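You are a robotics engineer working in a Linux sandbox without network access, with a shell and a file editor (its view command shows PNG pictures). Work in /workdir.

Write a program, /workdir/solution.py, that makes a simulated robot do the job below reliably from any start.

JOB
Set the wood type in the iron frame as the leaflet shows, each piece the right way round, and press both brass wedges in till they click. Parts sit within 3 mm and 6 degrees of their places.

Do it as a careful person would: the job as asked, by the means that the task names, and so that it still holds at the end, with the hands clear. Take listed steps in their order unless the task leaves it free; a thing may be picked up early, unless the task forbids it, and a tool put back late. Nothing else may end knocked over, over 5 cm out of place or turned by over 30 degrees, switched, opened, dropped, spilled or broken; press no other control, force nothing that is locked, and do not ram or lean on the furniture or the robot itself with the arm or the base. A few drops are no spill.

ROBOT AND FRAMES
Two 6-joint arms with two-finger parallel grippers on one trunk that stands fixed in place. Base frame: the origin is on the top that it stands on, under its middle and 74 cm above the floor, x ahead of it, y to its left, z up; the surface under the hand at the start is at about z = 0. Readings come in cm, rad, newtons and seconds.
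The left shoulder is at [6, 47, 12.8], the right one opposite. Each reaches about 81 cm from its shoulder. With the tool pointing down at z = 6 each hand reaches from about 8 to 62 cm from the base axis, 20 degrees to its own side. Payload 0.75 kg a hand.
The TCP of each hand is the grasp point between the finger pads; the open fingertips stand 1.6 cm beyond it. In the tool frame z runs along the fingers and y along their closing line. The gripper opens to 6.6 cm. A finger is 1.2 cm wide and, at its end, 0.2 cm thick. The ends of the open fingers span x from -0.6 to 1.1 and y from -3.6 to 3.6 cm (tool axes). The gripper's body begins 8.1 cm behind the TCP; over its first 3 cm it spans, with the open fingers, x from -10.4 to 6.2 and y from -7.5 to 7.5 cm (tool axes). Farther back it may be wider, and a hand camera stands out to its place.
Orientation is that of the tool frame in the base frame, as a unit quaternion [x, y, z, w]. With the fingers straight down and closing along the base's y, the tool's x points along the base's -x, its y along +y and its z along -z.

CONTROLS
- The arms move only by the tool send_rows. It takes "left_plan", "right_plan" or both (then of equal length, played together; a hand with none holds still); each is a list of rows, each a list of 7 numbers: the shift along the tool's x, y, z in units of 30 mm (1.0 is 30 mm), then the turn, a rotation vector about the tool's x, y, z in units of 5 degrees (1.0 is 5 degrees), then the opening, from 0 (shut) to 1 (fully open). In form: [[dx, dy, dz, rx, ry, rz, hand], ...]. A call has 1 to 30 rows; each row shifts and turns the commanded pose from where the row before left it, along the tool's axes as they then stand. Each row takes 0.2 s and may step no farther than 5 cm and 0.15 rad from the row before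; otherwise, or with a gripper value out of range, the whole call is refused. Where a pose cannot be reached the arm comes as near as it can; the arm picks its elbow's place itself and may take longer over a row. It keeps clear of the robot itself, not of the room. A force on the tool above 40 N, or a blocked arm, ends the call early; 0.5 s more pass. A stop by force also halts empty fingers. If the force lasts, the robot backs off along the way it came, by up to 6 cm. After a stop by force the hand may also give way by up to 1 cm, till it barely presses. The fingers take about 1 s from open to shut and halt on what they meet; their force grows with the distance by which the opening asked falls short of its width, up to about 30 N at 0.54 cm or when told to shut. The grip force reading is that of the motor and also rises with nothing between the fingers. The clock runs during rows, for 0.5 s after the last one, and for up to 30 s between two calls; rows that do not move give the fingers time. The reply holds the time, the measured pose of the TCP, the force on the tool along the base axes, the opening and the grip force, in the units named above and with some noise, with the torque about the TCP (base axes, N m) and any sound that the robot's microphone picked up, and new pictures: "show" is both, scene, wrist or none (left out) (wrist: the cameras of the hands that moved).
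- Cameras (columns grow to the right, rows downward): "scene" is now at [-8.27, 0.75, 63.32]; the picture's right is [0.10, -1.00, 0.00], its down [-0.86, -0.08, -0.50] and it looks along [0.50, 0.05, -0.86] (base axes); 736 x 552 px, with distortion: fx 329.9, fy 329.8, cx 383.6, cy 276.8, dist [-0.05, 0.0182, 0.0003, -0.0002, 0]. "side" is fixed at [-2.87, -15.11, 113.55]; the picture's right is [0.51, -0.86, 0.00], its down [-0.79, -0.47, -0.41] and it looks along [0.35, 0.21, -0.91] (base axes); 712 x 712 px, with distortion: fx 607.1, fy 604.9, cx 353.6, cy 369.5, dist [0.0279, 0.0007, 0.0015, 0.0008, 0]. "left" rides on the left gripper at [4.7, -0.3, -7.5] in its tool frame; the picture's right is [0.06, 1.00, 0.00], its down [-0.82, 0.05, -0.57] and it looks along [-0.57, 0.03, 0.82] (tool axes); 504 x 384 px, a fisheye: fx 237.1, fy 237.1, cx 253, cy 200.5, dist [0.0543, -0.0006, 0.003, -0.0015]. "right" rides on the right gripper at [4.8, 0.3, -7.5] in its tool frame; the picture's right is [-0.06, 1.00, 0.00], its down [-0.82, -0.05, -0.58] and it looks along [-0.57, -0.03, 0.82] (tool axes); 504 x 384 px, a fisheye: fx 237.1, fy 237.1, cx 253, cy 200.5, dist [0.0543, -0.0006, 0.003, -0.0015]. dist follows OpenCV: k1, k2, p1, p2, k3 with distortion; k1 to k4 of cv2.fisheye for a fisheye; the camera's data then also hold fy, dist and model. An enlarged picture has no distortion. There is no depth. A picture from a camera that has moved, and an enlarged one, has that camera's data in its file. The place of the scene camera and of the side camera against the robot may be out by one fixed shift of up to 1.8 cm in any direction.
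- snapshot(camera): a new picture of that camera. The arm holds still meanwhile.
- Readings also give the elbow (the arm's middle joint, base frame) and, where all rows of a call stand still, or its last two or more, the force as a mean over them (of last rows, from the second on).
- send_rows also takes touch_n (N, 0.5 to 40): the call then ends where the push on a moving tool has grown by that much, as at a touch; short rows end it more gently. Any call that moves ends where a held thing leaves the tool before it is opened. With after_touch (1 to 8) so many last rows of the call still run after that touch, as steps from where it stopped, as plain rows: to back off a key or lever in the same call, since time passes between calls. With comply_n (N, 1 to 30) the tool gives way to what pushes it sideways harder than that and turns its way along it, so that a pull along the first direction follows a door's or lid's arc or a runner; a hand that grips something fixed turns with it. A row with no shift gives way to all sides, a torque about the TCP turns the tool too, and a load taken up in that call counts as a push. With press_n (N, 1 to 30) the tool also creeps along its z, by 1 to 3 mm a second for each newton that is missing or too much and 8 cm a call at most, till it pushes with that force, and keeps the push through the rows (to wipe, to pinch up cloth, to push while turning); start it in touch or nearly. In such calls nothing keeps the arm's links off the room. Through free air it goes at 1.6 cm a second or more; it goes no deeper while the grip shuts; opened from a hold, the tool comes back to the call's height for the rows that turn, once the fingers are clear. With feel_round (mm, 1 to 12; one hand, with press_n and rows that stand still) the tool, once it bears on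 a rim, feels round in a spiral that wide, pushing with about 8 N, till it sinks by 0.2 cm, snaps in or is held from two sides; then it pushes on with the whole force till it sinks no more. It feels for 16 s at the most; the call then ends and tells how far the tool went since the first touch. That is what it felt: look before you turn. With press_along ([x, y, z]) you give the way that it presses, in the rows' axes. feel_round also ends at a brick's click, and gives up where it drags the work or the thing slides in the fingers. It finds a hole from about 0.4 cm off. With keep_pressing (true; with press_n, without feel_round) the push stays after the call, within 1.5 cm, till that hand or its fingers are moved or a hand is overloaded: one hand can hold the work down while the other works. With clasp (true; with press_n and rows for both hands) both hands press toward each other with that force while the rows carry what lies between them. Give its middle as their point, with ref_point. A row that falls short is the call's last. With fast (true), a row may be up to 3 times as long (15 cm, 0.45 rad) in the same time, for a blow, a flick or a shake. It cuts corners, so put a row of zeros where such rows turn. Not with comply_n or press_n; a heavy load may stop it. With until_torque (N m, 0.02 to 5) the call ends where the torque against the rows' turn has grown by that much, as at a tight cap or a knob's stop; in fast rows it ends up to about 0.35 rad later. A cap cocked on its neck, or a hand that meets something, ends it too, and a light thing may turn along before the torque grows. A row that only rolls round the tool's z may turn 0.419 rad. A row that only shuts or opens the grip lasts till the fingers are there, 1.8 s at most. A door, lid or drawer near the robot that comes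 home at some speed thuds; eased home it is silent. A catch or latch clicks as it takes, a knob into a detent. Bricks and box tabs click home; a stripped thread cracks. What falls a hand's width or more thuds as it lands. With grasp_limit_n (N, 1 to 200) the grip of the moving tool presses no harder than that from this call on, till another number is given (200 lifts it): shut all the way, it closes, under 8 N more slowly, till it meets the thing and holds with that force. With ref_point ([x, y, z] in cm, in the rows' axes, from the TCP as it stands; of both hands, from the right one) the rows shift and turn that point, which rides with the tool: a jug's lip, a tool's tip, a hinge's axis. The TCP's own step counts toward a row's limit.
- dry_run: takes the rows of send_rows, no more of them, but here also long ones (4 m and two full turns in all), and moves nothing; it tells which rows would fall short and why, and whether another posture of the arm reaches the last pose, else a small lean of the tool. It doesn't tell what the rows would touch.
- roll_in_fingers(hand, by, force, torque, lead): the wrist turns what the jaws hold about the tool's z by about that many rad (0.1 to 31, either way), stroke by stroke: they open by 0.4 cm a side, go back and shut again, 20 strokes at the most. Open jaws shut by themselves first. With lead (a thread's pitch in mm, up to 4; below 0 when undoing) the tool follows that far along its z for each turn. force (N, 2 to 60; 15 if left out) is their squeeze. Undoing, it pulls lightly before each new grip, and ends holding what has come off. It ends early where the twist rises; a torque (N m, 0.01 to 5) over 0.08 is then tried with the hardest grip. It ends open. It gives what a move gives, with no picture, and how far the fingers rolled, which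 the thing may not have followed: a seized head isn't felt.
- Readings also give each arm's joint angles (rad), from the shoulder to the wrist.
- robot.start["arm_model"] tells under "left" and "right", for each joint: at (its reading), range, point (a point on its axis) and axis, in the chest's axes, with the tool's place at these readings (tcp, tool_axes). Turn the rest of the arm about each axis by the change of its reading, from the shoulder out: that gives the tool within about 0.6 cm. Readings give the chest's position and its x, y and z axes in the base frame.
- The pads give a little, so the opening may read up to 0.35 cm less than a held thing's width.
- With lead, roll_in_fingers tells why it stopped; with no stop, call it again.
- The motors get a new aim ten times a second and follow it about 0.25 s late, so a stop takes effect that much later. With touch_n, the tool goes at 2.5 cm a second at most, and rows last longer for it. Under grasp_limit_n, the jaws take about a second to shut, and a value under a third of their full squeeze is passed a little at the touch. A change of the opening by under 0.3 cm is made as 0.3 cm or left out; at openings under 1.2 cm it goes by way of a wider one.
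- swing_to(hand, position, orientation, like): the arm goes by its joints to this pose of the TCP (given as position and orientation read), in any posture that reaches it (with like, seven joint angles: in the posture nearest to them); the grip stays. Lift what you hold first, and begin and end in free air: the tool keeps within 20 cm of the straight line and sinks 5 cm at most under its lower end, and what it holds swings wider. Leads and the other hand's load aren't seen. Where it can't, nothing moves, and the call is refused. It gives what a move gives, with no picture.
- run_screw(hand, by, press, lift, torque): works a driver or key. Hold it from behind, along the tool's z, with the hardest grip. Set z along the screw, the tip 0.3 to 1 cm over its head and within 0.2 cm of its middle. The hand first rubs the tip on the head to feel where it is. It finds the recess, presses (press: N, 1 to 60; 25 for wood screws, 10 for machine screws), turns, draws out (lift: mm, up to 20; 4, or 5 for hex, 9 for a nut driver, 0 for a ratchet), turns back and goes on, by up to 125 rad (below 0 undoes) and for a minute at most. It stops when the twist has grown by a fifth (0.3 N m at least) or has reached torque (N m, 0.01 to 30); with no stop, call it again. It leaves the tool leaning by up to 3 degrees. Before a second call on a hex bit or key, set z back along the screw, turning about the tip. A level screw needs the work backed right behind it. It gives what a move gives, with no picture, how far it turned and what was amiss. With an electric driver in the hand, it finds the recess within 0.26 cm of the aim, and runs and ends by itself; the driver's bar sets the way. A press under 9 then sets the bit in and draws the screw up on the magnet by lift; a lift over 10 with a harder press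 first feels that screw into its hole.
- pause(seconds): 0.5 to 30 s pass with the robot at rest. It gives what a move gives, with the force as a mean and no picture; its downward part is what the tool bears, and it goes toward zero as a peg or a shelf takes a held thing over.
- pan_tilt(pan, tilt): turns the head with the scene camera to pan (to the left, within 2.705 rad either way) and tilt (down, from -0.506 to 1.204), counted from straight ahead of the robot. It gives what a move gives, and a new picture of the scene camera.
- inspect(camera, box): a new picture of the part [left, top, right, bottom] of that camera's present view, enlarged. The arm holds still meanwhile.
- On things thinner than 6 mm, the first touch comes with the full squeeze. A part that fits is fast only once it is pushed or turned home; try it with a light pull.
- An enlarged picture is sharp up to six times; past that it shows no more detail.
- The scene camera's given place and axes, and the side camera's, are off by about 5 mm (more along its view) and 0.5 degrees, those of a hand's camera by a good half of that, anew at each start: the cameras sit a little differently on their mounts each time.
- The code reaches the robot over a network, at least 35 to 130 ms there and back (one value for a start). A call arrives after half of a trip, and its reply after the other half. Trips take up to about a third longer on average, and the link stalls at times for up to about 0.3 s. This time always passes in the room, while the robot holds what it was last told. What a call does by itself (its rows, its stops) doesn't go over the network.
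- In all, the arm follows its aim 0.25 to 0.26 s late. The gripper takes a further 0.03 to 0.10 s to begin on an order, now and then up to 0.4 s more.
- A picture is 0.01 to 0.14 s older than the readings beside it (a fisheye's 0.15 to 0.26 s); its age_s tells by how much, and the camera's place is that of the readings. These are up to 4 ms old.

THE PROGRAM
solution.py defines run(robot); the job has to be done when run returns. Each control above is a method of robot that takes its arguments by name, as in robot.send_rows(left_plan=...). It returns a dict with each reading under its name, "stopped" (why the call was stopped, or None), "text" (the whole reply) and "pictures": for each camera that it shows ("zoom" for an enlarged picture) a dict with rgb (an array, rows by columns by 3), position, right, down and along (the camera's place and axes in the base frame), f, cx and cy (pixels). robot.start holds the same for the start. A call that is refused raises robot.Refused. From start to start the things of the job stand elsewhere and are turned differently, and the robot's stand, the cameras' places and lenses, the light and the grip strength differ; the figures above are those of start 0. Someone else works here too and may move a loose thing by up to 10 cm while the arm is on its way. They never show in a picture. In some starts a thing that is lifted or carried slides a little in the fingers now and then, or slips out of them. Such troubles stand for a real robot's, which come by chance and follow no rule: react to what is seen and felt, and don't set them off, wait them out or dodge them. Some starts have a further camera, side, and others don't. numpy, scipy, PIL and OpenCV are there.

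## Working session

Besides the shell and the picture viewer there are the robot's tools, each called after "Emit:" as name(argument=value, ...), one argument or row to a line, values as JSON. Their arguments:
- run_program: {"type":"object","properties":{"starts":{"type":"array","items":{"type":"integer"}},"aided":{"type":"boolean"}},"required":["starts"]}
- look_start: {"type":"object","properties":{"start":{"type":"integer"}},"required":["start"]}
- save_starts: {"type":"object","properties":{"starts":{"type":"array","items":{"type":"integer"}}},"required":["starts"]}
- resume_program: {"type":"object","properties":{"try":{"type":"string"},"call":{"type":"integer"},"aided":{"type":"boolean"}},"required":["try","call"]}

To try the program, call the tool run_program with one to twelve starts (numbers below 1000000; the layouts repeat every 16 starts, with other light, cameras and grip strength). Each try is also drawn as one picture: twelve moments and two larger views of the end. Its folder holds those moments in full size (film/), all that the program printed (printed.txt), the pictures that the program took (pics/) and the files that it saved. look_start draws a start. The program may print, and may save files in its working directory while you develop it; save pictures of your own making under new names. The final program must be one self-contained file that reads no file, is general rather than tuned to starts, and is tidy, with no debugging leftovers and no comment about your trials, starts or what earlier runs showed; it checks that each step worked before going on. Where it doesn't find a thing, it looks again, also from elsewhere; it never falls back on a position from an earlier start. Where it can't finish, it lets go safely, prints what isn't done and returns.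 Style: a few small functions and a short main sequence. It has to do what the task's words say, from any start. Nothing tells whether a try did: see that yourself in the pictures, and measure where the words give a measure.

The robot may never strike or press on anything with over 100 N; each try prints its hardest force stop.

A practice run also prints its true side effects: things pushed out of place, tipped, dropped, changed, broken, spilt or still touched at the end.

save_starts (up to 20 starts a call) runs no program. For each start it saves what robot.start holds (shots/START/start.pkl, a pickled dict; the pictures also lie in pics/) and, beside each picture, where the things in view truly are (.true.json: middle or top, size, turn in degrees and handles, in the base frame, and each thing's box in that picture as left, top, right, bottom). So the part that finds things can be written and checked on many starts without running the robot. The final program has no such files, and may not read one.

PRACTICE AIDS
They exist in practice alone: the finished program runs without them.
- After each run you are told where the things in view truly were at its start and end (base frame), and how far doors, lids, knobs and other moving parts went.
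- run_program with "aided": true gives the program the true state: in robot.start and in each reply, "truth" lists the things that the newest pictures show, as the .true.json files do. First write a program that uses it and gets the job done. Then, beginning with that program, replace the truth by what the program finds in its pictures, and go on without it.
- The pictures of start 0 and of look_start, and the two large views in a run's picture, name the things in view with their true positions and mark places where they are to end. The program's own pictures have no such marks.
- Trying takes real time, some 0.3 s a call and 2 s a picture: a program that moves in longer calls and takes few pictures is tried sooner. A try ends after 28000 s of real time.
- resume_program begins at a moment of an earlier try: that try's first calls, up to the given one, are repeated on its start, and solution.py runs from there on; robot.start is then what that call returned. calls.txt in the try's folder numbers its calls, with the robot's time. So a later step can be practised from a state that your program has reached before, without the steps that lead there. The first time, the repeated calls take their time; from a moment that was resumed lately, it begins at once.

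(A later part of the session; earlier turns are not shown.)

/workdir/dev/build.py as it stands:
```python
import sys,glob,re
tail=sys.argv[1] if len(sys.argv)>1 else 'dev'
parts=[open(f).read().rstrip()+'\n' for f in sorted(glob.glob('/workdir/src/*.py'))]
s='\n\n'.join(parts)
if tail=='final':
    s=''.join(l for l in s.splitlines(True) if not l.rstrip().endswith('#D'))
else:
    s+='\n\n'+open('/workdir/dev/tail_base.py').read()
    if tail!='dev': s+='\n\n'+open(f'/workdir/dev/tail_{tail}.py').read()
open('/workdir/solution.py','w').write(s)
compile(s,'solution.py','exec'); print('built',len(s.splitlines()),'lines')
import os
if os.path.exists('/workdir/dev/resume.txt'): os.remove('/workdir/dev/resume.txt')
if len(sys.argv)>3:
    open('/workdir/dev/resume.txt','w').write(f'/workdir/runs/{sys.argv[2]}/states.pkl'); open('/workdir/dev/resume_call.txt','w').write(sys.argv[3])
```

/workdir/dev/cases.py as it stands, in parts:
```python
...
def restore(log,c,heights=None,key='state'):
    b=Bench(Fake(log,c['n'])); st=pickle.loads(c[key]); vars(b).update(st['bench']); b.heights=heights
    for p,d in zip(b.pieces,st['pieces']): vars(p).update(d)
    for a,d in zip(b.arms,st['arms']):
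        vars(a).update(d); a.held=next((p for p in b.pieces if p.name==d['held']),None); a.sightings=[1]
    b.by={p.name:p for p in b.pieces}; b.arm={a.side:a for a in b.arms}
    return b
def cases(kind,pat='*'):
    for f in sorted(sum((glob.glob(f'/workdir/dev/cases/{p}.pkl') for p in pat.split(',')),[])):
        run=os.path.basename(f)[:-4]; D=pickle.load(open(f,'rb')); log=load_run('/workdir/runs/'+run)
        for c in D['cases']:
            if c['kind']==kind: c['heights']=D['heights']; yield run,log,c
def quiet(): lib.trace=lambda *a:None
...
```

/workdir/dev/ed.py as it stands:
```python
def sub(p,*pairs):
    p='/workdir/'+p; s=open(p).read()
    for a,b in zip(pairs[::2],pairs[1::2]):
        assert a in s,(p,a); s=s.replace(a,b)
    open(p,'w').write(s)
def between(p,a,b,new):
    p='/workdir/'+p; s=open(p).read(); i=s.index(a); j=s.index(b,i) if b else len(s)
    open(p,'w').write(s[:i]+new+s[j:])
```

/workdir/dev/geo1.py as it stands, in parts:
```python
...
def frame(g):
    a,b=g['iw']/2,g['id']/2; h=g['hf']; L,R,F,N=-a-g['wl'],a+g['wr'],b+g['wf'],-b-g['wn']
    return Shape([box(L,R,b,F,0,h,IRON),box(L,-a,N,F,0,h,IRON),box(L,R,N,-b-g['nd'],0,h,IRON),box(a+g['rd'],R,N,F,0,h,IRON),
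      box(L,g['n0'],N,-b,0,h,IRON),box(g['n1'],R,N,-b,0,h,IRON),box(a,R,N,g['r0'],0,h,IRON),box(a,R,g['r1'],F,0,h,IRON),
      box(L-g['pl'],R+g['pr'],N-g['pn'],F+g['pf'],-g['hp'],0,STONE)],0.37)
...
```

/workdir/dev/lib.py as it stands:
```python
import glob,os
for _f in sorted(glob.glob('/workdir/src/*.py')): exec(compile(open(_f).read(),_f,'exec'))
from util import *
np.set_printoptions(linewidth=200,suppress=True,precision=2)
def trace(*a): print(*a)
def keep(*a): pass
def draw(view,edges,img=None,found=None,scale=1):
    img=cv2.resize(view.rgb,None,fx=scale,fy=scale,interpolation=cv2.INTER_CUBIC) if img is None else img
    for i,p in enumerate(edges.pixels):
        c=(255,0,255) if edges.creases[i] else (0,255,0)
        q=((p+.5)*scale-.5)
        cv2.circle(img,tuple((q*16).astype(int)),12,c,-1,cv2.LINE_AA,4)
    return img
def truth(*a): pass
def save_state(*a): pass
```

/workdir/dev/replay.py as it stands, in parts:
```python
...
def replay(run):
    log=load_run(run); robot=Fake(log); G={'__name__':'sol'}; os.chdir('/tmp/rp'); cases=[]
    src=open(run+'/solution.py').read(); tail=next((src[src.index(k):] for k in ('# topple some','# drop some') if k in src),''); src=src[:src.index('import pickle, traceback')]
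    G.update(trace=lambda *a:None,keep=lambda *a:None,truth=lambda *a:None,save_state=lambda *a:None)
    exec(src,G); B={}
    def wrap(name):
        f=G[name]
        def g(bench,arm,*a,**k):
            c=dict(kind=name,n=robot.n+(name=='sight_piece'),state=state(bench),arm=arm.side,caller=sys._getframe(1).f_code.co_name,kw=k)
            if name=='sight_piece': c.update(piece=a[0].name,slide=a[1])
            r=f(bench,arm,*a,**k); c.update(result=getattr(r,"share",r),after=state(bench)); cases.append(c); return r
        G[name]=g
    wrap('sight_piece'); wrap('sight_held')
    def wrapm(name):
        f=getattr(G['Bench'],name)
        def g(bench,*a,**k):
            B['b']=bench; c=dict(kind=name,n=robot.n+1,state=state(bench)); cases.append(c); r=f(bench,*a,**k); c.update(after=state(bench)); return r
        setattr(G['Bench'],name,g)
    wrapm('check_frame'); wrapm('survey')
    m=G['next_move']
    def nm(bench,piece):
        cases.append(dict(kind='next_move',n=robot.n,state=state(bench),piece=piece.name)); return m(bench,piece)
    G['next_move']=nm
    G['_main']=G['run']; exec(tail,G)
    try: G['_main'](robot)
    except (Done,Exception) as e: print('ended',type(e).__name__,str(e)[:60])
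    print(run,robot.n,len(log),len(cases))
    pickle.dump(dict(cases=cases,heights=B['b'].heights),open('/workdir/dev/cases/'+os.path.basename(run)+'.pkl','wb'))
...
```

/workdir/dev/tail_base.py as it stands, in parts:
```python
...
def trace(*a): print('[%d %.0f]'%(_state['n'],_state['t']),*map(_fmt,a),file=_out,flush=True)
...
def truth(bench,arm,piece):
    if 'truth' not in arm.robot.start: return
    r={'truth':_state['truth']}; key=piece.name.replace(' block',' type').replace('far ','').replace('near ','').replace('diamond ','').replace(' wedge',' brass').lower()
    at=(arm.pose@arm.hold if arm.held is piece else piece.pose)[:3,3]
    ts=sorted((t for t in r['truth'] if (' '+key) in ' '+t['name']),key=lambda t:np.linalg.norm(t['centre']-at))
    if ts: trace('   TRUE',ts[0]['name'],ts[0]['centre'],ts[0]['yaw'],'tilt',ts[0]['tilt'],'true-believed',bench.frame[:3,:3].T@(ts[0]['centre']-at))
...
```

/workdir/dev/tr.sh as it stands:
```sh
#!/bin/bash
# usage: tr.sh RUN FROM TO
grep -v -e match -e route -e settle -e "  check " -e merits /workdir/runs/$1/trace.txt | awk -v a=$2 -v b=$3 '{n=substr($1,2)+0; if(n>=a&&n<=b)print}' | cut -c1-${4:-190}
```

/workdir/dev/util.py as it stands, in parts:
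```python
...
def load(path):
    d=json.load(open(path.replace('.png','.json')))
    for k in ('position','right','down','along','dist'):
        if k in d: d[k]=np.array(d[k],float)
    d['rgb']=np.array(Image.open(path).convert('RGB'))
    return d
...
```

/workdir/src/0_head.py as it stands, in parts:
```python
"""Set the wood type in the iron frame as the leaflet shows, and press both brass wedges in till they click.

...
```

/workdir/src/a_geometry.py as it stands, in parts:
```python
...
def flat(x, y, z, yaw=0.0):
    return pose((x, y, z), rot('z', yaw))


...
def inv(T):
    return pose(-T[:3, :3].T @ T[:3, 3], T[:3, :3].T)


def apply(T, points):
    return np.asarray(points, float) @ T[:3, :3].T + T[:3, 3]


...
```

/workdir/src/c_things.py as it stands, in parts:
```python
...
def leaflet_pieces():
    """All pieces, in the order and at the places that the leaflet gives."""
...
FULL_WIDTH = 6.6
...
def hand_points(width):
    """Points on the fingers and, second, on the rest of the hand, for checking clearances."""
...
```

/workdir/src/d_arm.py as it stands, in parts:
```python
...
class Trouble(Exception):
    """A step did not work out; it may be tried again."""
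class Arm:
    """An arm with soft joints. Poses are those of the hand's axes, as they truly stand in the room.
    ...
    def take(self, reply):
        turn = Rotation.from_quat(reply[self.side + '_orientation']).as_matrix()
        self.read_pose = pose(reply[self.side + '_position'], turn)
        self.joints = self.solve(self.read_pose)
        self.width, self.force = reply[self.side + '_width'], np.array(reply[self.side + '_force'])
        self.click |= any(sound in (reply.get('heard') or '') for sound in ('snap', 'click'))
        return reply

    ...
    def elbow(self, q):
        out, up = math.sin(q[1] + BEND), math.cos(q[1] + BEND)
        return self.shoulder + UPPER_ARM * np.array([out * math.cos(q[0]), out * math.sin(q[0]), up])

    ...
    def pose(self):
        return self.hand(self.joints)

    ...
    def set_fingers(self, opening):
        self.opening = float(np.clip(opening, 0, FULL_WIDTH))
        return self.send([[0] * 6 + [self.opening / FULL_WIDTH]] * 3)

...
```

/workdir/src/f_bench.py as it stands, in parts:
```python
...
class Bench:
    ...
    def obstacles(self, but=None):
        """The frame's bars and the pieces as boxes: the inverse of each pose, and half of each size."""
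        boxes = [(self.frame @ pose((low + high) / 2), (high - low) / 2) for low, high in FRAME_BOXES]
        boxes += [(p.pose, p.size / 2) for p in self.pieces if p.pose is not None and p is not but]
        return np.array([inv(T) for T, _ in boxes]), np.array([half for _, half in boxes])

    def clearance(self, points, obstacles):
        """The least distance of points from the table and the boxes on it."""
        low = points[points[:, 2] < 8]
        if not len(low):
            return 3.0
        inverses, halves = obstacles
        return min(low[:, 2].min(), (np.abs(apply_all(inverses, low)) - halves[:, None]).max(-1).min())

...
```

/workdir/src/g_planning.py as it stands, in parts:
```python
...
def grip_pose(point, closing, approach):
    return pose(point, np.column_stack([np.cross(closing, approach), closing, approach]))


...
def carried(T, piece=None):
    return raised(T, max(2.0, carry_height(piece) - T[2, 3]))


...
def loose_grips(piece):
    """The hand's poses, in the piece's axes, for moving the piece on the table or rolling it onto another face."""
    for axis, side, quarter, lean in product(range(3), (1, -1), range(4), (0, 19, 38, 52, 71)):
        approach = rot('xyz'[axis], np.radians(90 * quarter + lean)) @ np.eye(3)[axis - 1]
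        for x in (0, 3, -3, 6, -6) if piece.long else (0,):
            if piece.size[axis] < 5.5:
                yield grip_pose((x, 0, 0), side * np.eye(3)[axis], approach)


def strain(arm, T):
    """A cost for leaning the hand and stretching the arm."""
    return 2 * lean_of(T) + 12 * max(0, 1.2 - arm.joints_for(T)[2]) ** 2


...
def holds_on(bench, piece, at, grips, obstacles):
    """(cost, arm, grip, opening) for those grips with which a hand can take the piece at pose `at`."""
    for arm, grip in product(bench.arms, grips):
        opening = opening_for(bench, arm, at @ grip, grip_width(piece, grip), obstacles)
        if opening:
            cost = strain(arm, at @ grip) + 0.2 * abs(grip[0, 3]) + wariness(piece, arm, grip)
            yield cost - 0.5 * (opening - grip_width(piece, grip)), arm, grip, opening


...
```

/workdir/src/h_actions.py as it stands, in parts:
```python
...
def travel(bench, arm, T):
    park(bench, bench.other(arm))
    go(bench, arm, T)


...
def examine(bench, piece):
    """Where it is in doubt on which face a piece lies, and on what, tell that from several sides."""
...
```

```bash
cd /workdir && for s in 1 5 10; do echo == $s; grep -e examined -e TROUBLE -e INHAND -e TRUE -e MOVE runs/032_start$s/trace.txt | sed -e 's/true-believed.*//' -e 's/brass wedge//' -e 's/ \+/ /g' | awk '/examined/{print substr($0,1,118);next}{print substr($0,1,90)}' | paste -sd'\n' | awk '/TRUE/{printf " => %s %s\n",$NF,$(NF-3);next}{printf "\n%s",$0}' | grep -v '^$'; done
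```

```text
== 1
[71 173] MOVE long wedge right insert 50.00 40.00
[87 222] INHAND believed tilt 89.69 => 90 7.1]
[97 259] MOVE short wedge right insert 50.00 40.00
[112 296] INHAND believed tilt 89.77 => 90 7.0]
[147 361] examined long wedge 3 0.68[-0. 0.88 0.48 0.85] 0.51[0. 0.88 0.48 0.87] 0.43[-0. 0. -1. 1.09] 0.43[ 0. -0. -1 => 61 0.9]
[147 361] MOVE long wedge right insert 41.48 20.00
[165 414] INHAND believed tilt 61.29 => 61 6.9]
[208 495] examined short wedge 3 0.67[-1. -0. -0. 1.69] 0.45[-1. -0. 0. 1.69] 0.38[-1. 0. -0. 1.7] 0.37[-1. 0. 0. 1.69 => 90 1.7]
[208 495] MOVE short wedge right put_down 52.00 38.00
[241 596] examined short wedge 3 0.65[-0. -0. 1. 1.1] 0.65[0. 0. 1. 1.09] 0.65[0. 0. 1. 1.18] 0.40[ 0. 1. -0. 0.9] 0.3 => 0 1.1]
[241 596] MOVE short wedge right insert 0.00 0.00
[254 623] INHAND believed tilt 0.42 => 1 6.8]
[291 687] examined long wedge 3 0.67[-0. 0.88 0.48 0.85] 0.67[-0. 0.88 0.48 0.85] 0.51[0. 0.88 0.48 0.87] 0.45[ 0. -0. => 61 0.9]
[291 687] MOVE long wedge right insert 21.48 40.00
[305 718] INHAND believed tilt 61.04 => 61 7.1]
[347 792] examined short wedge 3 0.70[0. 0.88 0.48 0.87] 0.55[-0. 0.88 0.48 0.87] 0.41[-0. 1. 0. 0.9] 0.39[ 0. -0. -1. => 61 0.9]
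[347 792] MOVE short wedge right insert 41.48 20.00
[363 832] INHAND believed tilt 61.13 => 60 6.8]
[402 910] examined long wedge 3 0.75[-0. 0.88 0.48 0.85] 0.75[-0. 0.88 0.48 0.85] 0.53[0. 0.88 0.48 0.87] 0.44[ 0. 1.  => 61 0.9]
[402 910] MOVE long wedge right insert 16.48 45.00
[416 939] INHAND believed tilt 60.95 => 60 7.1]
[456 1006] examined short wedge 3 0.70[-0. 1. -0. 0.9] 0.69[-0. 1. -0. 0.9] 0.44[ 0. 1. -0. 0.9] 0.43[0. 0.88 0.48 0.8 => 90 0.9]
[456 1006] MOVE short wedge right insert 50.00 40.00
[472 1040] INHAND believed tilt 89.49 => 89 7.3]
[511 1116] examined long wedge 3 0.67[-0. 0.88 0.48 0.85] 0.67[-0. 0.88 0.48 0.86] 0.50[0. 0.88 0.48 0.87] 0.43[0. 1.  => 61 0.9]
[511 1116] MOVE long wedge right insert 21.48 40.00
[530 1152] INHAND believed tilt 61.52 => 61 7.4]
[573 1228] examined short wedge 3 0.64[-0. 1. 0. 0.89] 0.64[-0. 1. 0. 0.9] 0.41[-0. 0.88 0.48 0.88] 0.40[0. 1. 0. 0.9] => 90 0.9]
[573 1228] MOVE short wedge right put_down 0.00 0.00
[606 1298] examined short wedge 3 0.66[-0. 1. -0. 0.9] 0.66[-0. 1. -0. 0.9] 0.46[-0. 0.88 0.48 0.88] 0.44[ 0. -0. -1.  => 90 0.9]
[606 1298] MOVE short wedge right insert 45.00 45.00
[626 1337] INHAND believed tilt 89.42 => 89 7.2]
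== 5
[71 179] MOVE long wedge right insert 50.00 40.00
[88 216] INHAND believed tilt 89.69 => 90 7.0]
[97 242] MOVE short wedge right insert 50.00 40.00
[112 283] INHAND believed tilt 89.53 => 89 6.9]
[144 351] examined long wedge 3 0.70[0. 1. 0. 0.9] 0.70[-0. -1. 0. 0.9] 0.47[-0. 1. -0. 0.9] 0.43[0. 0. 1. 1.1] 0.43[- => 90 0.9]
[144 351] MOVE long wedge right insert 50.00 40.00
[156 392] INHAND believed tilt 89.57 => 90 7.1]
[174 445] examined short wedge 3 0.68[0. 1. 0. 0.88] 0.67[0. 1. 0. 0.88] 0.48[ 0. 1. -0. 0.89] 0.45[ 0. -0. -1. 1.1] 0 => 90 0.9]
[174 445] MOVE short wedge right put_down 19.00 19.00
[208 546] examined short wedge 3 0.66[0. 1. 0. 0.89] 0.65[0. 1. 0. 1.17] 0.48[-0. 1. -0. 0.9] 0.48[0. 0. 1. 1.1] 0.48[ => 90 0.9]
[208 546] MOVE short wedge left insert 50.00 40.00
[229 597] INHAND believed tilt 89.54 => 89 7.0]
[274 693] examined long wedge 3 0.67[-0. 1. -0. 0.89] 0.67[ 0. 1. -0. 0.89] 0.53[ 0. -0. 1. 1.1] 0.52[-0. 0. 1. 1.1] 0 => 90 0.9]
[274 693] MOVE long wedge right put_down 0.00 0.00
[285 722] TROUBLE the right arm was stopped: stopped in row 9 (right hand): the held thing
[302 763] examined short wedge 3 0.69[0. 0.88 0.48 0.87] 0.50[0. 1. 0. 0.9] 0.50[0. 1. 0. 0.9] 0.47[0. 0.88 0.48 0.88] => 61 0.9]
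[302 763] MOVE short wedge right insert 41.48 20.00
[320 817] INHAND believed tilt 60.97 => 61 7.2]
[350 877] examined long wedge 3 0.62[-0. 0.88 0.48 0.87] 0.45[-0. 0.88 0.48 0.86] 0.39[-0. 0. -1. 1.1] 0.35[-0. 0. -1. => 61 0.9]
[350 877] MOVE long wedge right insert 41.48 20.00
[366 920] INHAND believed tilt 61.18 => 61 7.2]
[384 972] examined short wedge 3 0.57[-0. 0. -1. 1.09] 0.57[ 0. -0. -1. 1.09] 0.56[ 0. -0. -1. 1.09] 0.45[0. 0. 1. 1.1 => 180 1.1]
[384 972] MOVE short wedge left put_down 0.00 0.00
[420 1084] examined short wedge 3 0.62[-0. -0. -1. 0.98] 0.61[ 0. 0. -1. 1.09] 0.61[-0. 0. -1. 1.09] 0.48[-0. -0. 1. 1 => 179 1.1]
[420 1084] MOVE short wedge left put_down 38.00 52.00
[440 1149] TROUBLE the left arm was stopped: stopped in row 17 (left hand): the held thing
[471 1213] examined long wedge 3 0.61[ 0. -0. -1. 1.09] 0.61[ 0. -0. -1. 1.09] 0.61[-0. 0. -1. 1.1] 0.44[-0. 0.88 0.48 => 180 1.1]
[471 1213] MOVE long wedge right put_down 0.00 0.00
[504 1316] examined long wedge 3 0.71[ 0. 0. -1. 1.09] 0.70[-0. -0. -1. 1.09] 0.66[ 0. 0. -1. 1.25] 0.53[ 0. -0. 1. 1. => 180 1.1]
[504 1316] MOVE long wedge left put_down 52.00 38.00
[522 1363] TROUBLE the left arm was stopped: stopped in row 9 (left hand): the held thing 
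[544 1442] examined short wedge 3 0.67[-0. 0. -1. 1.09] 0.67[ 0. -0. -1. 1.09] 0.66[-0. 0. -1. 1.09] 0.56[0. 1. 0. 0.8 => 180 1.1]
[544 1442] TROUBLE no hand can get at the short wedge
== 10
[67 166] MOVE long wedge right put_down 0.00 0.00
[87 211] MOVE long wedge right insert 50.00 40.00
[107 262] INHAND believed tilt 90.09 => 90 7.0]
[120 311] MOVE short wedge right insert 50.00 40.00
[136 348] INHAND believed tilt 90.24 => 90 6.8]
[169 408] examined long wedge 3 0.77[-0. 1. -0. 0.9] 0.77[-0. 1. -0. 0.9] 0.51[0. 0. 1. 1.11] 0.51[-0. -0. 1. 1.11] 0. => 90 0.9]
[169 408] MOVE long wedge left insert 50.00 40.00
[186 450] INHAND believed tilt 90.02 => 90 7.1]
[204 501] examined short wedge 3 0.75[ 0. 1. -0. 0.88] 0.74[ 0. 1. -0. 0.88] 0.44[-0. 0. -1. 1.11] 0.44[ 0. -0. -1. 1. => 90 0.9]
[204 501] MOVE short wedge right put_down 0.00 0.00
[236 578] examined short wedge 3 0.65[ 0. 1. -0. 0.9] 0.64[ 0. 1. -0. 1.15] 0.47[-0. 0.88 0.48 0.88] 0.45[ 0. 1. -0. 0 => 90 0.9]
[236 578] MOVE short wedge left insert 50.00 40.00
[251 615] INHAND believed tilt 89.43 => 90 7.0]
[284 682] examined long wedge 3 0.69[-0. 0. 1. 1.11] 0.69[-0. 0. 1. 1.1] 0.69[ 0. -0. 1. 1.1] 0.37[0. 1. 0. 0.91] 0.35 => 0 1.1]
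[284 682] MOVE long wedge left insert 0.00 0.00
[297 716] INHAND believed tilt 1.10 => 0 7.0]
[316 770] examined short wedge 3 0.67[ 0. 1. -0. 0.9] 0.67[ 0. 1. -0. 0.9] 0.45[0. 0.88 0.48 0.88] 0.42[0. 0.88 0.48 0 => 90 0.9]
[316 770] MOVE short wedge left put_down 0.00 0.00
[351 854] examined short wedge 3 0.72[-0. 1. 0. 0.89] 0.72[-0. 1. 0. 0.9] 0.46[-0. -0. 1. 1.1] 0.46[0. 0. 1. 1.1] 0.44 => 90 0.9]
[351 854] MOVE short wedge right insert 50.00 40.00
[368 911] INHAND believed tilt 90.29 => 90 6.7]
[408 984] examined long wedge 3 0.69[-0. 0.88 0.48 0.87] 0.57[-0.07 0.49 0.87 1.18] 0.48[ 0. 1. -0. 0.89] 0.43[ 0. -0. => 61 0.9]
[408 984] MOVE long wedge left insert 41.48 20.00
[427 1030] INHAND believed tilt 61.22 => 61 7.3]
[446 1084] examined short wedge 3 0.71[-1. -0. 0. 1.69] 0.71[-1. -0. 0. 1.7] 0.43[-1. -0. 0. 1.7] 0.38[-1. 0. 0. 1.7]  => 90 1.7]
[446 1084] MOVE short wedge left put_down 0.00 0.00
[482 1158] examined short wedge 3 0.70[-1. -0. 0. 1.68] 0.70[-1. -0. 0. 1.69] 0.41[-1. -0. -0. 1.7] 0.39[-1. -0. 0. 1. => 90 1.7]
[482 1158] MOVE short wedge right put_down 52.00 38.00
[520 1289] examined short wedge 3 0.69[-0. 0. 1. 1.09] 0.69[ 0. -0. 1. 1.09] 0.69[-0. 0. 1. 1.11] 0.43[-0. 0.88 0.48 0 => 0 1.1]
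[520 1289] MOVE short wedge right insert 0.00 0.00
[533 1331] INHAND believed tilt 0.72 => 1 6.7]
[571 1395] examined long wedge 3 0.75[ 0. 0. -1. 1.1] 0.75[-0. -0. -1. 1.1] 0.75[ 0. 0. -1. 1.1] 0.54[-0. 0. 1. 1.1] 0 => 180 1.1]
[571 1395] MOVE long wedge left put_down 38.00 52.00
[599 1469] TROUBLE the left hand met something on its way down
[630 1555] examined short wedge 3 0.78[0. 1. 0. 0.9] 0.78[-0. 1. 0. 0.9] 0.43[0. 0. 1. 1.1] 0.42[-0. -0. 1. 1.09] 0.42 => 90 0.9]
[630 1555] MOVE short wedge right insert 50.00 40.00
[646 1596] INHAND believed tilt 90.27 => 90 7.0]
```

```bash
cd /workdir
dev/tr.sh 032_start5 274 286 160 | grep -v -e found -e examined; dev/tr.sh 032_start5 420 441 160 | grep -v -e found -e examined;  dev/tr.sh 032_start5 504 523 160| grep -v -e found -e examined; echo; grep -v -e match -e found runs/032_start10/trace.txt | awk '{n=substr($1,2)+0; if(n>=585&&n<=600)print}' | cut -c1-150; python - <<'E'
import pickle,numpy as np
for run,ns in (('032_start5',(283,284,285,438,439,440,520,521,522)),('032_start10',range(595,601))):
    L=pickle.load(open(f'/workdir/runs/{run}/log.pkl','rb'))
    for n in ns:
        k,kw,r=L[n]
        if 'left_position' not in r: print(n,k); continue
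        s='left' if 'left_plan' in kw else 'right'
        print(n,k,s,len(kw.get(s+'_plan',[])),r[s+'_position'],r[s+'_force'],r[s+'_width'],r[s+'_grip_force'],[(t['centre'],t['tilt']) for t in r.get('truth') or [] if 'wedge' in t['name']])
E
```

```text
[274 693]    TRUE long brass wedge [16.9, -31.4, 0.9] 59.00 tilt 90 true-believed [-0.76 -0.96  0.01]
[274 693] MOVE long wedge right put_down 0.00 0.00
[278 710] piece long wedge 0.64 84 0.30 [ 17.87 -32.26   0.88] [ 0.02 -0.09 -0.  ]
[281 715] piece long wedge 0.66 87 0.43 [ 17.86 -32.22   0.87] [-0.02  0.04 -0.01]
[284 719] gripped long wedge 2.13 2.20 [ 0.01  0.03 -0.   -0.13 -0.09  0.36]
[285 722] TROUBLE the right arm was stopped: stopped in row 9 (right hand): the held thing left the tool; the commanded pose is now the measured one
[420 1084]    TRUE short brass wedge [12.7, 1.0, 1.1] -105.00 tilt 179 true-believed [-0.99 -1.19  0.12]
[420 1084] MOVE short wedge left put_down 38.00 52.00
[425 1115] piece short wedge 0.67 78 0.75 [14.    0.12  0.98] [ 0.11  0.13 -0.  ]
[433 1136] piece short wedge 0.49 57 0.70 [13.94  0.02  0.97] [-0.06 -0.11 -0.01]
[439 1145] gripped short wedge 3.32 3.40 [ 0.33 -0.21 -0.01  0.56  0.64  0.46]
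[440 1149] TROUBLE the left arm was stopped: stopped in row 17 (left hand): the held thing left the tool; the commanded pose is now the measured one
[504 1316]    TRUE long brass wedge [12.8, 1.0, 1.1] 147.00 tilt 180 true-believed [-1.   -1.17  0.02]
[504 1316] MOVE long wedge left put_down 52.00 38.00
[507 1331] piece long wedge 0.85 119 0.97 [14.05  0.04  1.08] [ 0.09  0.06 -0.  ]
[515 1352] piece long wedge 0.76 68 0.60 [13.8  -0.3   1.12] [-0.25 -0.35  0.05]
[521 1360] gripped long wedge 4.94 5.00 [-0.15  0.21 -0.07 -0.6  -0.43 -0.59]
[522 1363] TROUBLE the left arm was stopped: stopped in row 9 (left hand): the held thing left the tool; the commanded pose is now the measured one

[585 1437] settle left [-0.24  0.3   0.35] [ 0.   -5.31  0.    9.48 17.6  -6.67]
[586 1438] settle left [-0.25  0.31  0.34] [ 0.   -4.36  0.    8.94 20.83 -5.37]
[587 1439] settle left [-0.26  0.33  0.33] [ 0.   -3.83  0.   11.37 20.8  -7.11]
[589 1441] gripped long wedge 4.93 5.00 [-0.26 -0.4   0.18  0.9  -0.75  0.37]
[590 1444] route left 0 77
[594 1461]    slip? 0.56 116 0.58 121
[594 1461] held long wedge 0.56 116 [ 0.   -0.05 -0.17  0.03  0.03 -0.25]
[595 1465] settle left [0.33 0.62 0.34] [  8.99 -28.09  19.23  -8.77  -0.69  31.09]
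[596 1466] settle left [0.03 0.32 0.38] [ -2.37 -26.9   15.92  -2.65   0.    22.46]
[597 1467] settle left [-0.03  0.01  0.52] [  0.   -24.11   7.03  -0.26   0.1   20.13]
[598 1468] settle left [-0.08 -0.08  0.52] [  0.   -21.94   3.28   0.     0.    21.24]
[599 1469] TROUBLE the left hand met something on its way down
283 send_rows right 2 [16.82, -30.84, 2.54] [-0.4, -0.8, 2.0] 3.81 0.1 [([16.9, -31.4, 0.9], 90), ([16.8, 5.0, 0.9], 61)]
284 send_rows right 3 [16.82, -30.84, 2.53] [0.7, 0.8, 4.9] 2.13 31.5 [([16.9, -31.4, 0.9], 90), ([16.8, 5.0, 0.9], 61)]
285 send_rows right 10 [16.66, -30.76, 8.01] [-0.9, -1.5, 1.2] 0.0 23.7 [([13.9, -29.5, 0.9], 61), ([16.8, 5.0, 0.9], 61)]
438 send_rows left 2 [13.01, 2.31, 1.76] [-0.6, 2.2, 0.6] 5.0 0.0 []
439 send_rows left 3 [13.06, 2.24, 1.79] [1.4, -1.2, 1.4] 3.32 31.1 [([11.3, -27.3, 1.1], 180), ([12.6, 1.0, 1.1], 180)]
440 send_rows left 21 [12.88, 2.05, 7.54] [0.9, -1.5, 0.1] 0.0 22.4 [([11.3, -27.3, 1.1], 180), ([9.6, -3.0, 1.1], 180)]
520 send_rows left 2 [12.95, 1.46, 1.98] [-2.0, 2.4, 3.0] 6.59 0.1 []
521 send_rows left 3 [12.97, 1.48, 1.96] [-2.3, 1.5, 2.9] 4.94 30.8 [([12.6, 1.0, 1.1], 180), ([9.6, -3.0, 1.1], 180)]
522 send_rows left 12 [13.01, 1.32, 6.98] [-1.2, 1.4, 1.6] 0.0 21.0 [([12.7, 0.4, 1.1], 180), ([9.6, -3.0, 1.1], 180)]
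595 send_rows left 15 [12.17, 22.93, 2.85] [0.2, 0.5, 1.7] 4.93 32.9 [([13.3, 22.0, 2.1], 90), ([12.8, -7.7, 0.9], 90)]
596 send_rows left 2 [11.89, 22.65, 2.89] [1.1, 4.0, 0.8] 4.93 32.1 [([13.0, 21.7, 2.1], 90), ([12.8, -7.7, 0.9], 90)]
597 send_rows left 2 [11.84, 22.35, 3.02] [2.1, 5.4, 0.1] 4.93 32.5 [([12.9, 21.4, 2.3], 89), ([12.8, -7.7, 0.9], 90)]
598 send_rows left 2 [11.79, 22.26, 3.02] [0.9, 4.7, 0.6] 4.93 33.0 [([12.9, 21.3, 2.3], 89), ([12.8, -7.7, 0.9], 90)]
599 send_rows left 2 [11.77, 22.08, 3.08] [1.8, 5.1, 0.7] 4.93 32.3 [([12.9, 21.1, 2.3], 89), ([12.8, -7.7, 0.9], 90)]
600 send_rows left 3 [11.76, 22.06, 3.08] [0.3, 3.0, 0.1] 4.93 32.7 [([12.9, 21.1, 2.3], 89), ([12.8, -7.7, 0.9], 90)]
```

```bash
cd /workdir/dev && export OMP_NUM_THREADS=1; python replay.py 032_start10 | tail -1; cat > t_x.py <<'E'
from cases import *
quiet()
for run,log,c in cases('sight_held','032_start10'):
    if c['n']==594:
        b=restore(log,c,c['heights']); a=b.arm['left']
        for n in (595,597,599):
            a.take(log[n][2]); T=a.pose; f,body=(apply(T,p) for p in hand_points(4.9)); ob=b.obstacles()
            print(n,a.joints,T[:3,3],T[:3,2],T[:3,0],'body clear',b.clearance(body,ob),'low',body[body[:,2].argmin()],'elbow',a.elbow(a.joints), log[n][2]['text'][-150:].replace('\n','|'))
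        print([(p.name,p.pose[:2,3]) for p in b.pieces if p.pose is not None and p.kind=='block'])
E
python t_x.py; ls ../runs/032_start10/film
```

```text
/workdir/runs/032_start10 674 675 73
595 [-1.92  0.18  2.41  0.86  1.18 -2.58] [14.19 20.62  1.99] [ 0.78  0.01 -0.62] [-0.62  0.02 -0.78] body clear 2.579349808929789 low [ 4.08 19.25  2.58] elbow [ 2.12 36.34 41.2 ] f: [5.585, -0.349]|chest position: [-0.02, -0.0, 12.8]|chest axes: [[1.0, 0.0, 0.0], [0.0, 1.0, 0.0], [0.0, 0.0, 1.0]]|head pan, tilt: [-0.599, 0.998]
597 [-1.93  0.19  2.4   0.87  1.19 -2.59] [13.84 20.01  2.18] [ 0.79 -0.01 -0.62] [-0.62  0.01 -0.79] body clear 2.723291070640437 low [ 3.71 18.77  2.72] elbow [ 1.95 36.29 41.16] f: [5.585, -0.349]|chest position: [-0.02, -0.0, 12.8]|chest axes: [[1.0, 0.0, 0.0], [0.0, 1.0, 0.0], [0.0, 0.0, 1.0]]|head pan, tilt: [-0.599, 0.998]
599 [-1.93  0.19  2.39  0.87  1.19 -2.59] [13.77 19.75  2.24] [ 0.79 -0.01 -0.62] [-0.62  0.01 -0.79] body clear 2.7686632586994264 low [ 3.64 18.48  2.77] elbow [ 1.9  36.14 41.1 ] f: [5.585, -0.349]|chest position: [-0.02, -0.0, 12.8]|chest axes: [[1.0, 0.0, 0.0], [0.0, 1.0, 0.0], [0.0, 0.0, 1.0]]|head pan, tilt: [-0.599, 0.998]
[('star block', array([41.75, 48.5 ])), ('S block', array([26.07, 35.  ])), ('K block', array([47.13, 23.35])), ('N block', array([31.98, 53.3 ])), ('A block', array([13.05, 30.72])), ('H block', array([10.54, 11.93])), ('T block', array([28.45, 26.8 ])), ('heart block', array([42.63, 34.73]))]
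00_0s.png
01_82s.png
02_186s.png
03_368s.png
04_632s.png
05_784s.png
06_943s.png
07_1113s.png
08_1364s.png
09_1526s.png
10_1630s.png
11_1641s.png
```

```bash
cd /workdir/dev && python - <<'E'
from ed import *
sub('src/g_planning.py',"yield grip_pose((x, 0, 0), side * np.eye(3)[axis], approach)","yield grip_pose((x, 0, 0) + 0.3 * approach, side * np.eye(3)[axis], approach)",
"cost = strain(arm, at @ grip) + 0.2 * abs(grip[0, 3]) + wariness","cost = strain(arm, at @ grip) + 0.2 * abs(grip[0, 3]) + wariness")
E
cat > tail_p7.py <<'E'
# drop some long pieces on purpose over or beside the frame
import random
_job=_main
class _Enough(BaseException): pass
def _main(robot):
    global try_entry, set_piece
    rng=random.Random(int(robot.start['left_position'][0]*100)+1); names=[p.name for p in leaflet_pieces()]
    todo=list(names[:3]); real=try_entry; real_set=set_piece
    def try_entry(bench,arm,seat,way):
        piece=arm.held
        if piece.name in todo:
            todo.remove(piece.name); far=rng.random()
            T=bench.frame@flat(rng.uniform(-2,2)+12*far*rng.random(),rng.uniform(-2,2)-6*far*rng.random(),0)@seat@flat(0,0,0,far*rng.uniform(-.8,.8))
            try: travel(bench,arm,carried(T@inv(arm.hold),piece))
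            except Trouble: travel(bench,arm,carried(bench.frame@seat@inv(arm.hold),piece))
            arm.set_fingers(FULL_WIDTH); arm.set_fingers(0); trace('DROP',piece.name); truth(bench,arm,piece)
            raise Trouble('DROPPED '+piece.name)
        return real(bench,arm,seat,way)
    def set_piece(bench,piece):
        if piece.kind=='block': print('LONG PIECES SET'); raise _Enough()
        real_set(bench,piece)
    try: _job(robot)
    except _Enough: pass
E
cd .. && python dev/build.py p7
```

```text
built 2045 lines
```

Emit:
run_program(
  starts=[0,2,3,4,6,7],
  aided=true,
)

```text
start 0: the program ran to its end; ended at 1731 s after 580 calls; force stops 0; side effects: none; picture: runs/033_start0/film.png
truly, at the start (base frame, cm): star type block middle [16.2, 28.3, 1.2], turned -61.0 degrees; letter s type block middle [43.1, 44.9, 1.2], turned 151.0 degrees; letter k type block middle [15.9, 22.1, 1.2], turned 122.0 degrees; letter n type block middle [31.8, 52.8, 1.2], turned -43.0 degrees; letter a type block middle [26.3, 47.2, 1.2], turned 87.0 degrees; letter h type block middle [30.9, 26.8, 1.2], turned 162.0 degrees; letter t type block middle [42.9, 32.6, 1.2], turned 56.0 degrees; heart type block middle [18.0, 14.2, 1.2], turned -5.0 degrees; diamond border strip middle [25.1, -12.3, 1.2], turned -8.0 degrees; spacing stick middle [35.3, -32.7, 0.7], turned -157.0 degrees; spacing stick middle [35.8, -22.5, 0.7], turned -2.0 degrees; long brass wedge middle [31.8, -44.2, 0.9], turned -135.0 degrees; short brass wedge middle [44.9, -46.5, 0.9], turned -168.0 degrees; type layout card middle [64.9, 26.4, 10.7], turned -98.0 degrees; leaflet middle [63.8, -16.6, 13.3], turned -88.0 degrees
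truly, at the end (base frame, cm): star type block middle [16.2, 28.3, 1.2], turned -61.0 degrees; letter s type block middle [43.1, 44.9, 1.2], turned 151.0 degrees; letter k type block middle [15.9, 22.1, 1.2], turned 122.0 degrees; letter n type block middle [31.8, 52.8, 1.2], turned -43.0 degrees; letter a type block middle [26.3, 47.2, 1.2], turned 87.0 degrees; letter h type block middle [30.9, 26.8, 1.2], turned 162.0 degrees; letter t type block middle [42.9, 32.6, 1.2], turned 56.0 degrees; heart type block middle [18.0, 14.2, 1.2], turned -5.0 degrees; diamond border strip middle [18.3, -5.4, 1.2], turned -90.0 degrees; spacing stick middle [35.3, -32.7, 0.7], turned -157.0 degrees; spacing stick middle [35.8, -22.5, 0.7], turned -2.0 degrees; long brass wedge middle [31.8, -44.2, 0.9], turned -135.0 degrees; short brass wedge middle [44.9, -46.5, 0.9], turned -168.0 degrees
Looking again, because DROPPED diamond strip.
Looking again, because the left arm was stopped: stopped in row 10 (left hand): the held thing left the tool; the commanded pose is now the measured one.
Looking again, because the diamond strip has been moved too often.
Looking again, because the diamond strip has been moved too often.
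Looking again, because the diamond strip has been moved too often.
Looking again, because the diamond strip has been moved too often.
Not done: the diamond strip is not in its place.
Not done: the far stick is not in its place.
Not done: the near stick is not in its place.
Not done: the star block is not in its place.
Not done: the S block is not in its place.
Not done: the K block is not in its place.
Not done: the N block is not in its place.
Not done: the A block is not in its place.
Not done: the H block is not in its place.
Not done: the T block is not in its place.
Not done: the heart block is not in its place.
Not done: the long wedge is not in its place.
Not done: the short wedge is not in its place.

start 2: the program ran to its end; ended at 1680 s after 670 calls; force stops 0; side effects: none; picture: runs/033_start2/film.png
truly, at the start (base frame, cm): star type block middle [39.9, 39.8, 1.2], turned 36.0 degrees; letter s type block middle [49.3, 7.9, 1.2], turned 156.0 degrees; letter k type block middle [23.7, 17.9, 1.2], turned 110.0 degrees; letter n type block middle [38.0, 33.4, 1.2], turned 74.0 degrees; letter a type block middle [38.0, 14.7, 1.2], turned 63.0 degrees; letter h type block middle [30.6, 30.0, 1.2], turned 25.0 degrees; letter t type block middle [18.9, 6.6, 1.2], turned 52.0 degrees; heart type block middle [16.2, 29.6, 1.2], turned -144.0 degrees; diamond border strip middle [41.1, -27.1, 1.2], turned -179.0 degrees; spacing stick middle [19.5, -11.5, 0.7], turned -103.0 degrees; spacing stick middle [24.8, -37.3, 0.7], turned 7.0 degrees; long brass wedge middle [40.1, -50.4, 0.9], turned 49.0 degrees; short brass wedge middle [46.2, -51.2, 0.9], turned 40.0 degrees; type layout card middle [65.0, 20.2, 10.7], turned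 -100.0 degrees; leaflet middle [64.6, -29.4, 13.3], turned -94.0 degrees
truly, at the end (base frame, cm): star type block middle [39.9, 39.8, 1.2], turned 36.0 degrees; letter s type block middle [49.3, 7.9, 1.2], turned 156.0 degrees; letter k type block middle [23.7, 17.9, 1.2], turned 110.0 degrees; letter n type block middle [38.0, 33.4, 1.2], turned 74.0 degrees; letter a type block middle [44.7, 17.2, 1.2], turned 63.0 degrees; letter h type block middle [30.6, 30.0, 1.2], turned 25.0 degrees; letter t type block middle [18.9, 6.6, 1.2], turned 52.0 degrees; heart type block middle [16.2, 29.6, 1.2], turned -144.0 degrees; diamond border strip middle [39.8, -5.1, 3.2], turned -89.0 degrees; spacing stick middle [38.1, -5.0, 2.7], turned -89.0 degrees; spacing stick middle [31.2, -5.0, 2.7], turned 90.0 degrees; long brass wedge middle [40.1, -50.4, 0.9], turned 49.0 degrees; short brass wedge middle [46.2, -51.2, 0.9], turned 40.0 degrees; leaflet middle [64.6, -29.4, 13.3], turned -94.0 degrees; type layout card middle [65.0, 20.2, 10.7], turned -100.0 degrees
Looking again, because DROPPED diamond strip.
Looking again, because DROPPED far stick.
Looking again, because the far stick did not meet the wall of the frame.
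Looking again, because DROPPED near stick.
LONG PIECES SET

start 3: the program ran to its end; ended at 1630 s after 552 calls; force stops 0; side effects: none; picture: runs/033_start3/film.png
truly, at the start (base frame, cm): star type block middle [18.3, 33.9, 1.2], turned -60.0 degrees; letter s type block middle [37.1, 22.2, 1.2], turned 88.0 degrees; letter k type block middle [38.6, 33.8, 1.2], turned -112.0 degrees; letter n type block middle [25.9, 31.5, 1.2], turned 153.0 degrees; letter a type block middle [38.3, 14.6, 1.2], turned -6.0 degrees; letter h type block middle [32.2, 27.7, 1.2], turned -152.0 degrees; letter t type block middle [39.3, -4.3, 1.2], turned -25.0 degrees; heart type block middle [27.4, 20.2, 1.2], turned 8.0 degrees; diamond border strip middle [10.7, 1.0, 1.2], turned -91.0 degrees; spacing stick middle [5.8, -23.5, 0.7], turned -159.0 degrees; spacing stick middle [29.0, -52.0, 0.7], turned 21.0 degrees; long brass wedge middle [29.6, -40.8, 0.9], turned 40.0 degrees; short brass wedge middle [29.4, -27.7, 0.9], turned 124.0 degrees; type layout card middle [55.3, 19.9, 10.7], turned -100.0 degrees; leaflet middle [54.3, -24.2, 13.3], turned -93.0 degrees
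truly, at the end (base frame, cm): star type block middle [18.3, 33.9, 1.2], turned -60.0 degrees; letter s type block middle [37.1, 22.2, 1.2], turned 88.0 degrees; letter k type block middle [38.6, 33.8, 1.2], turned -112.0 degrees; letter n type block middle [25.9, 31.5, 1.2], turned 153.0 degrees; letter a type block middle [38.3, 14.6, 1.2], turned -6.0 degrees; letter h type block middle [32.2, 27.7, 1.2], turned -152.0 degrees; letter t type block middle [39.3, -4.3, 1.2], turned -25.0 degrees; heart type block middle [27.4, 20.2, 1.2], turned 8.0 degrees; diamond border strip middle [15.0, 19.3, 0.6], turned 45.0 degrees; spacing stick middle [5.8, -23.5, 0.7], turned -159.0 degrees; spacing stick middle [29.0, -52.0, 0.7], turned 21.0 degrees; long brass wedge middle [29.6, -40.8, 0.9], turned 40.0 degrees; short brass wedge middle [29.4, -27.7, 0.9], turned 124.0 degrees; leaflet middle [54.3, -24.2, 13.3], turned -93.0 degrees; ink pad middle [51.5, -56.0, 0.8], turned -82.0 degrees
Looking again, because the diamond strip is not where it was.
Looking again, because the diamond strip has been moved too often.
Looking again, because the diamond strip has been moved too often.
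Looking again, because the diamond strip has been moved too often.
Looking again, because the diamond strip has been moved too often.
Not done: the diamond strip is not in its place.
Not done: the far stick is not in its place.
Not done: the near stick is not in its place.
Not done: the star block is not in its place.
Not done: the S block is not in its place.
Not done: the K block is not in its place.
Not done: the N block is not in its place.
Not done: the A block is not in its place.
Not done: the H block is not in its place.
Not done: the T block is not in its place.
Not done: the heart block is not in its place.
Not done: the long wedge is not in its place.
Not done: the short wedge is not in its place.

start 4: the program ran to its end; ended at 1715 s after 637 calls; force stops 0; side effects: none; picture: runs/033_start4/film.png
truly, at the start (base frame, cm): star type block middle [20.7, 37.8, 1.2], turned 144.0 degrees; letter s type block middle [45.2, 23.6, 1.2], turned -132.0 degrees; letter k type block middle [26.6, 23.6, 1.2], turned -10.0 degrees; letter n type block middle [10.7, 21.5, 1.2], turned 168.0 degrees; letter a type block middle [39.3, 43.0, 1.2], turned -23.0 degrees; letter h type block middle [36.1, 23.8, 1.2], turned -9.0 degrees; letter t type block middle [12.3, 12.9, 1.2], turned -129.0 degrees; heart type block middle [30.4, 33.1, 1.2], turned -19.0 degrees; diamond border strip middle [24.2, -21.2, 1.2], turned 4.0 degrees; spacing stick middle [30.8, -25.9, 0.7], turned 2.0 degrees; spacing stick middle [14.7, -1.7, 0.7], turned 96.0 degrees; long brass wedge middle [27.8, -42.2, 0.9], turned -55.0 degrees; short brass wedge middle [37.6, -33.5, 0.9], turned 64.0 degrees; type layout card middle [60.4, 24.5, 10.7], turned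 -81.0 degrees; leaflet middle [57.4, -19.4, 13.3], turned -89.0 degrees
truly, at the end (base frame, cm): star type block middle [20.7, 37.8, 1.2], turned 144.0 degrees; letter s type block middle [45.2, 23.6, 1.2], turned -132.0 degrees; letter k type block middle [26.6, 23.6, 1.2], turned -10.0 degrees; letter n type block middle [10.7, 21.5, 1.2], turned 168.0 degrees; letter a type block middle [39.3, 43.0, 1.2], turned -23.0 degrees; letter h type block middle [36.1, 23.8, 1.2], turned -9.0 degrees; letter t type block middle [12.3, 12.9, 1.2], turned -129.0 degrees; heart type block middle [30.4, 33.1, 1.2], turned -19.0 degrees; diamond border strip middle [22.4, -19.2, 0.6], turned 1.0 degrees; spacing stick middle [30.8, -25.9, 0.7], turned 2.0 degrees; spacing stick middle [14.7, -1.7, 0.7], turned 96.0 degrees; long brass wedge middle [27.8, -42.2, 0.9], turned -55.0 degrees; short brass wedge middle [37.6, -33.5, 0.9], turned 64.0 degrees
Looking again, because DROPPED diamond strip.
Looking again, because the right arm was stopped: stopped in row 10 (right hand): the held thing left the tool; the commanded pose is now the measured one.
Looking again, because the left hand met something on its way down.
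Looking again, because the diamond strip has been moved too often.
Looking again, because the diamond strip has been moved too often.
Looking again, because the diamond strip has been moved too often.
Looking again, because the diamond strip has been moved too often.
Not done: the diamond strip is not in its place.
Not done: the far stick is not in its place.
Not done: the near stick is not in its place.
Not done: the star block is not in its place.
Not done: the S block is not in its place.
Not done: the K block is not in its place.
Not done: the N block is not in its place.
Not done: the A block is not in its place.
Not done: the H block is not in its place.
Not done: the T block is not in its place.
Not done: the heart block is not in its place.
Not done: the long wedge is not in its place.
Not done: the short wedge is not in its place.

start 6: the program ran to its end; ended at 1679 s after 600 calls; force stops 0; side effects: none; picture: runs/033_start6/film.png
truly, at the start (base frame, cm): star type block middle [22.8, 20.4, 1.2], turned 3.0 degrees; letter s type block middle [38.4, 39.7, 1.2], turned -99.0 degrees; letter k type block middle [31.9, 49.5, 1.2], turned -15.0 degrees; letter n type block middle [27.1, 35.9, 1.2], turned 74.0 degrees; letter a type block middle [47.8, 21.7, 1.2], turned 113.0 degrees; letter h type block middle [10.5, 3.6, 1.2], turned -81.0 degrees; letter t type block middle [29.4, 24.4, 1.2], turned -47.0 degrees; heart type block middle [43.2, 8.6, 1.2], turned 148.0 degrees; diamond border strip middle [27.4, -21.7, 1.2], turned 5.0 degrees; spacing stick middle [32.3, -27.0, 0.7], turned -5.0 degrees; spacing stick middle [34.0, -51.0, 0.7], turned -11.0 degrees; long brass wedge middle [23.1, -34.0, 0.9], turned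 112.0 degrees; short brass wedge middle [34.6, -40.4, 0.9], turned -153.0 degrees; type layout card middle [62.2, 19.2, 10.7], turned -86.0 degrees; leaflet middle [58.6, -25.7, 13.3], turned -83.0 degrees
truly, at the end (base frame, cm): star type block middle [22.8, 20.4, 1.2], turned 3.0 degrees; letter s type block middle [38.4, 39.7, 1.2], turned -99.0 degrees; letter k type block middle [31.9, 49.5, 1.2], turned -15.0 degrees; letter n type block middle [27.1, 35.9, 1.2], turned 74.0 degrees; letter a type block middle [47.8, 21.7, 1.2], turned 113.0 degrees; letter h type block middle [10.5, 3.6, 1.2], turned -81.0 degrees; letter t type block middle [29.4, 24.4, 1.2], turned -47.0 degrees; heart type block middle [43.2, 8.6, 1.2], turned 148.0 degrees; diamond border strip middle [14.6, -11.2, 1.2], turned -90.0 degrees; spacing stick middle [32.3, -27.0, 0.7], turned -5.0 degrees; spacing stick middle [34.0, -51.0, 0.7], turned -11.0 degrees; long brass wedge middle [23.1, -34.0, 0.9], turned 112.0 degrees; short brass wedge middle [34.6, -40.4, 0.9], turned -153.0 degrees; leaflet middle [58.6, -25.7, 13.3], turned -83.0 degrees
Looking again, because DROPPED diamond strip.
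Looking again, because the left arm was stopped: stopped in row 11 (left hand): the held thing left the tool; the commanded pose is now the measured one.
Looking again, because the right arm was stopped: stopped in row 19 (right hand): the held thing left the tool; the commanded pose is now the measured one.
Looking again, because the diamond strip has been moved too often.
Looking again, because the diamond strip has been moved too often.
Looking again, because the diamond strip has been moved too often.
Looking again, because the diamond strip has been moved too often.
Not done: the diamond strip is not in its place.
Not done: the far stick is not in its place.
Not done: the near stick is not in its place.
Not done: the star block is not in its place.
Not done: the S block is not in its place.
Not done: the K block is not in its place.
Not done: the N block is not in its place.
Not done: the A block is not in its place.
Not done: the H block is not in its place.
Not done: the T block is not in its place.
Not done: the heart block is not in its place.
Not done: the long wedge is not in its place.
Not done: the short wedge is not in its place.

start 7: the program ran to its end; ended at 1270 s after 494 calls; force stops 0; side effects: none; picture: runs/033_start7/film.png
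truly, at the start (base frame, cm): star type block middle [45.9, 22.9, 1.2], turned -166.0 degrees; letter s type block middle [29.6, 51.0, 1.2], turned -19.0 degrees; letter k type block middle [18.9, 33.2, 1.2], turned -153.0 degrees; letter n type block middle [22.1, 24.7, 1.2], turned 104.0 degrees; letter a type block middle [46.4, 50.5, 1.2], turned -133.0 degrees; letter h type block middle [32.6, 32.5, 1.2], turned -113.0 degrees; letter t type block middle [37.8, 38.6, 1.2], turned 27.0 degrees; heart type block middle [39.7, 57.7, 1.2], turned 154.0 degrees; diamond border strip middle [41.9, -21.3, 1.2], turned 119.0 degrees; spacing stick middle [14.1, -28.9, 0.7], turned -85.0 degrees; spacing stick middle [36.7, -43.2, 0.7], turned -151.0 degrees; long brass wedge middle [19.7, -12.0, 0.9], turned 48.0 degrees; short brass wedge middle [20.9, -20.6, 0.9], turned -176.0 degrees; type layout card middle [60.0, 23.8, 10.7], turned -82.0 degrees; leaflet middle [61.8, -19.1, 13.3], turned -88.0 degrees
truly, at the end (base frame, cm): star type block middle [45.9, 22.9, 1.2], turned -166.0 degrees; letter s type block middle [29.6, 51.0, 1.2], turned -19.0 degrees; letter k type block middle [18.9, 33.2, 1.2], turned -153.0 degrees; letter n type block middle [22.1, 24.7, 1.2], turned 104.0 degrees; letter a type block middle [46.4, 50.5, 1.2], turned -133.0 degrees; letter h type block middle [32.6, 32.5, 1.2], turned -113.0 degrees; letter t type block middle [37.8, 38.6, 1.2], turned 27.0 degrees; heart type block middle [39.7, 57.7, 1.2], turned 154.0 degrees; diamond border strip middle [40.0, 5.0, 3.2], turned 90.0 degrees; spacing stick middle [38.3, 5.0, 2.7], turned -90.0 degrees; spacing stick middle [31.1, 5.0, 2.7], turned 90.0 degrees; long brass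 wedge middle [19.7, -12.0, 0.9], turned 48.0 degrees; short brass wedge middle [20.9, -20.6, 0.9], turned -176.0 degrees; type layout card middle [60.0, 23.8, 10.7], turned -82.0 degrees; leaflet middle [61.8, -19.1, 13.3], turned -88.0 degrees
Looking again, because DROPPED diamond strip.
Looking again, because DROPPED far stick.
Looking again, because the near stick is not where it was.
Looking again, because DROPPED near stick.
LONG PIECES SET
```

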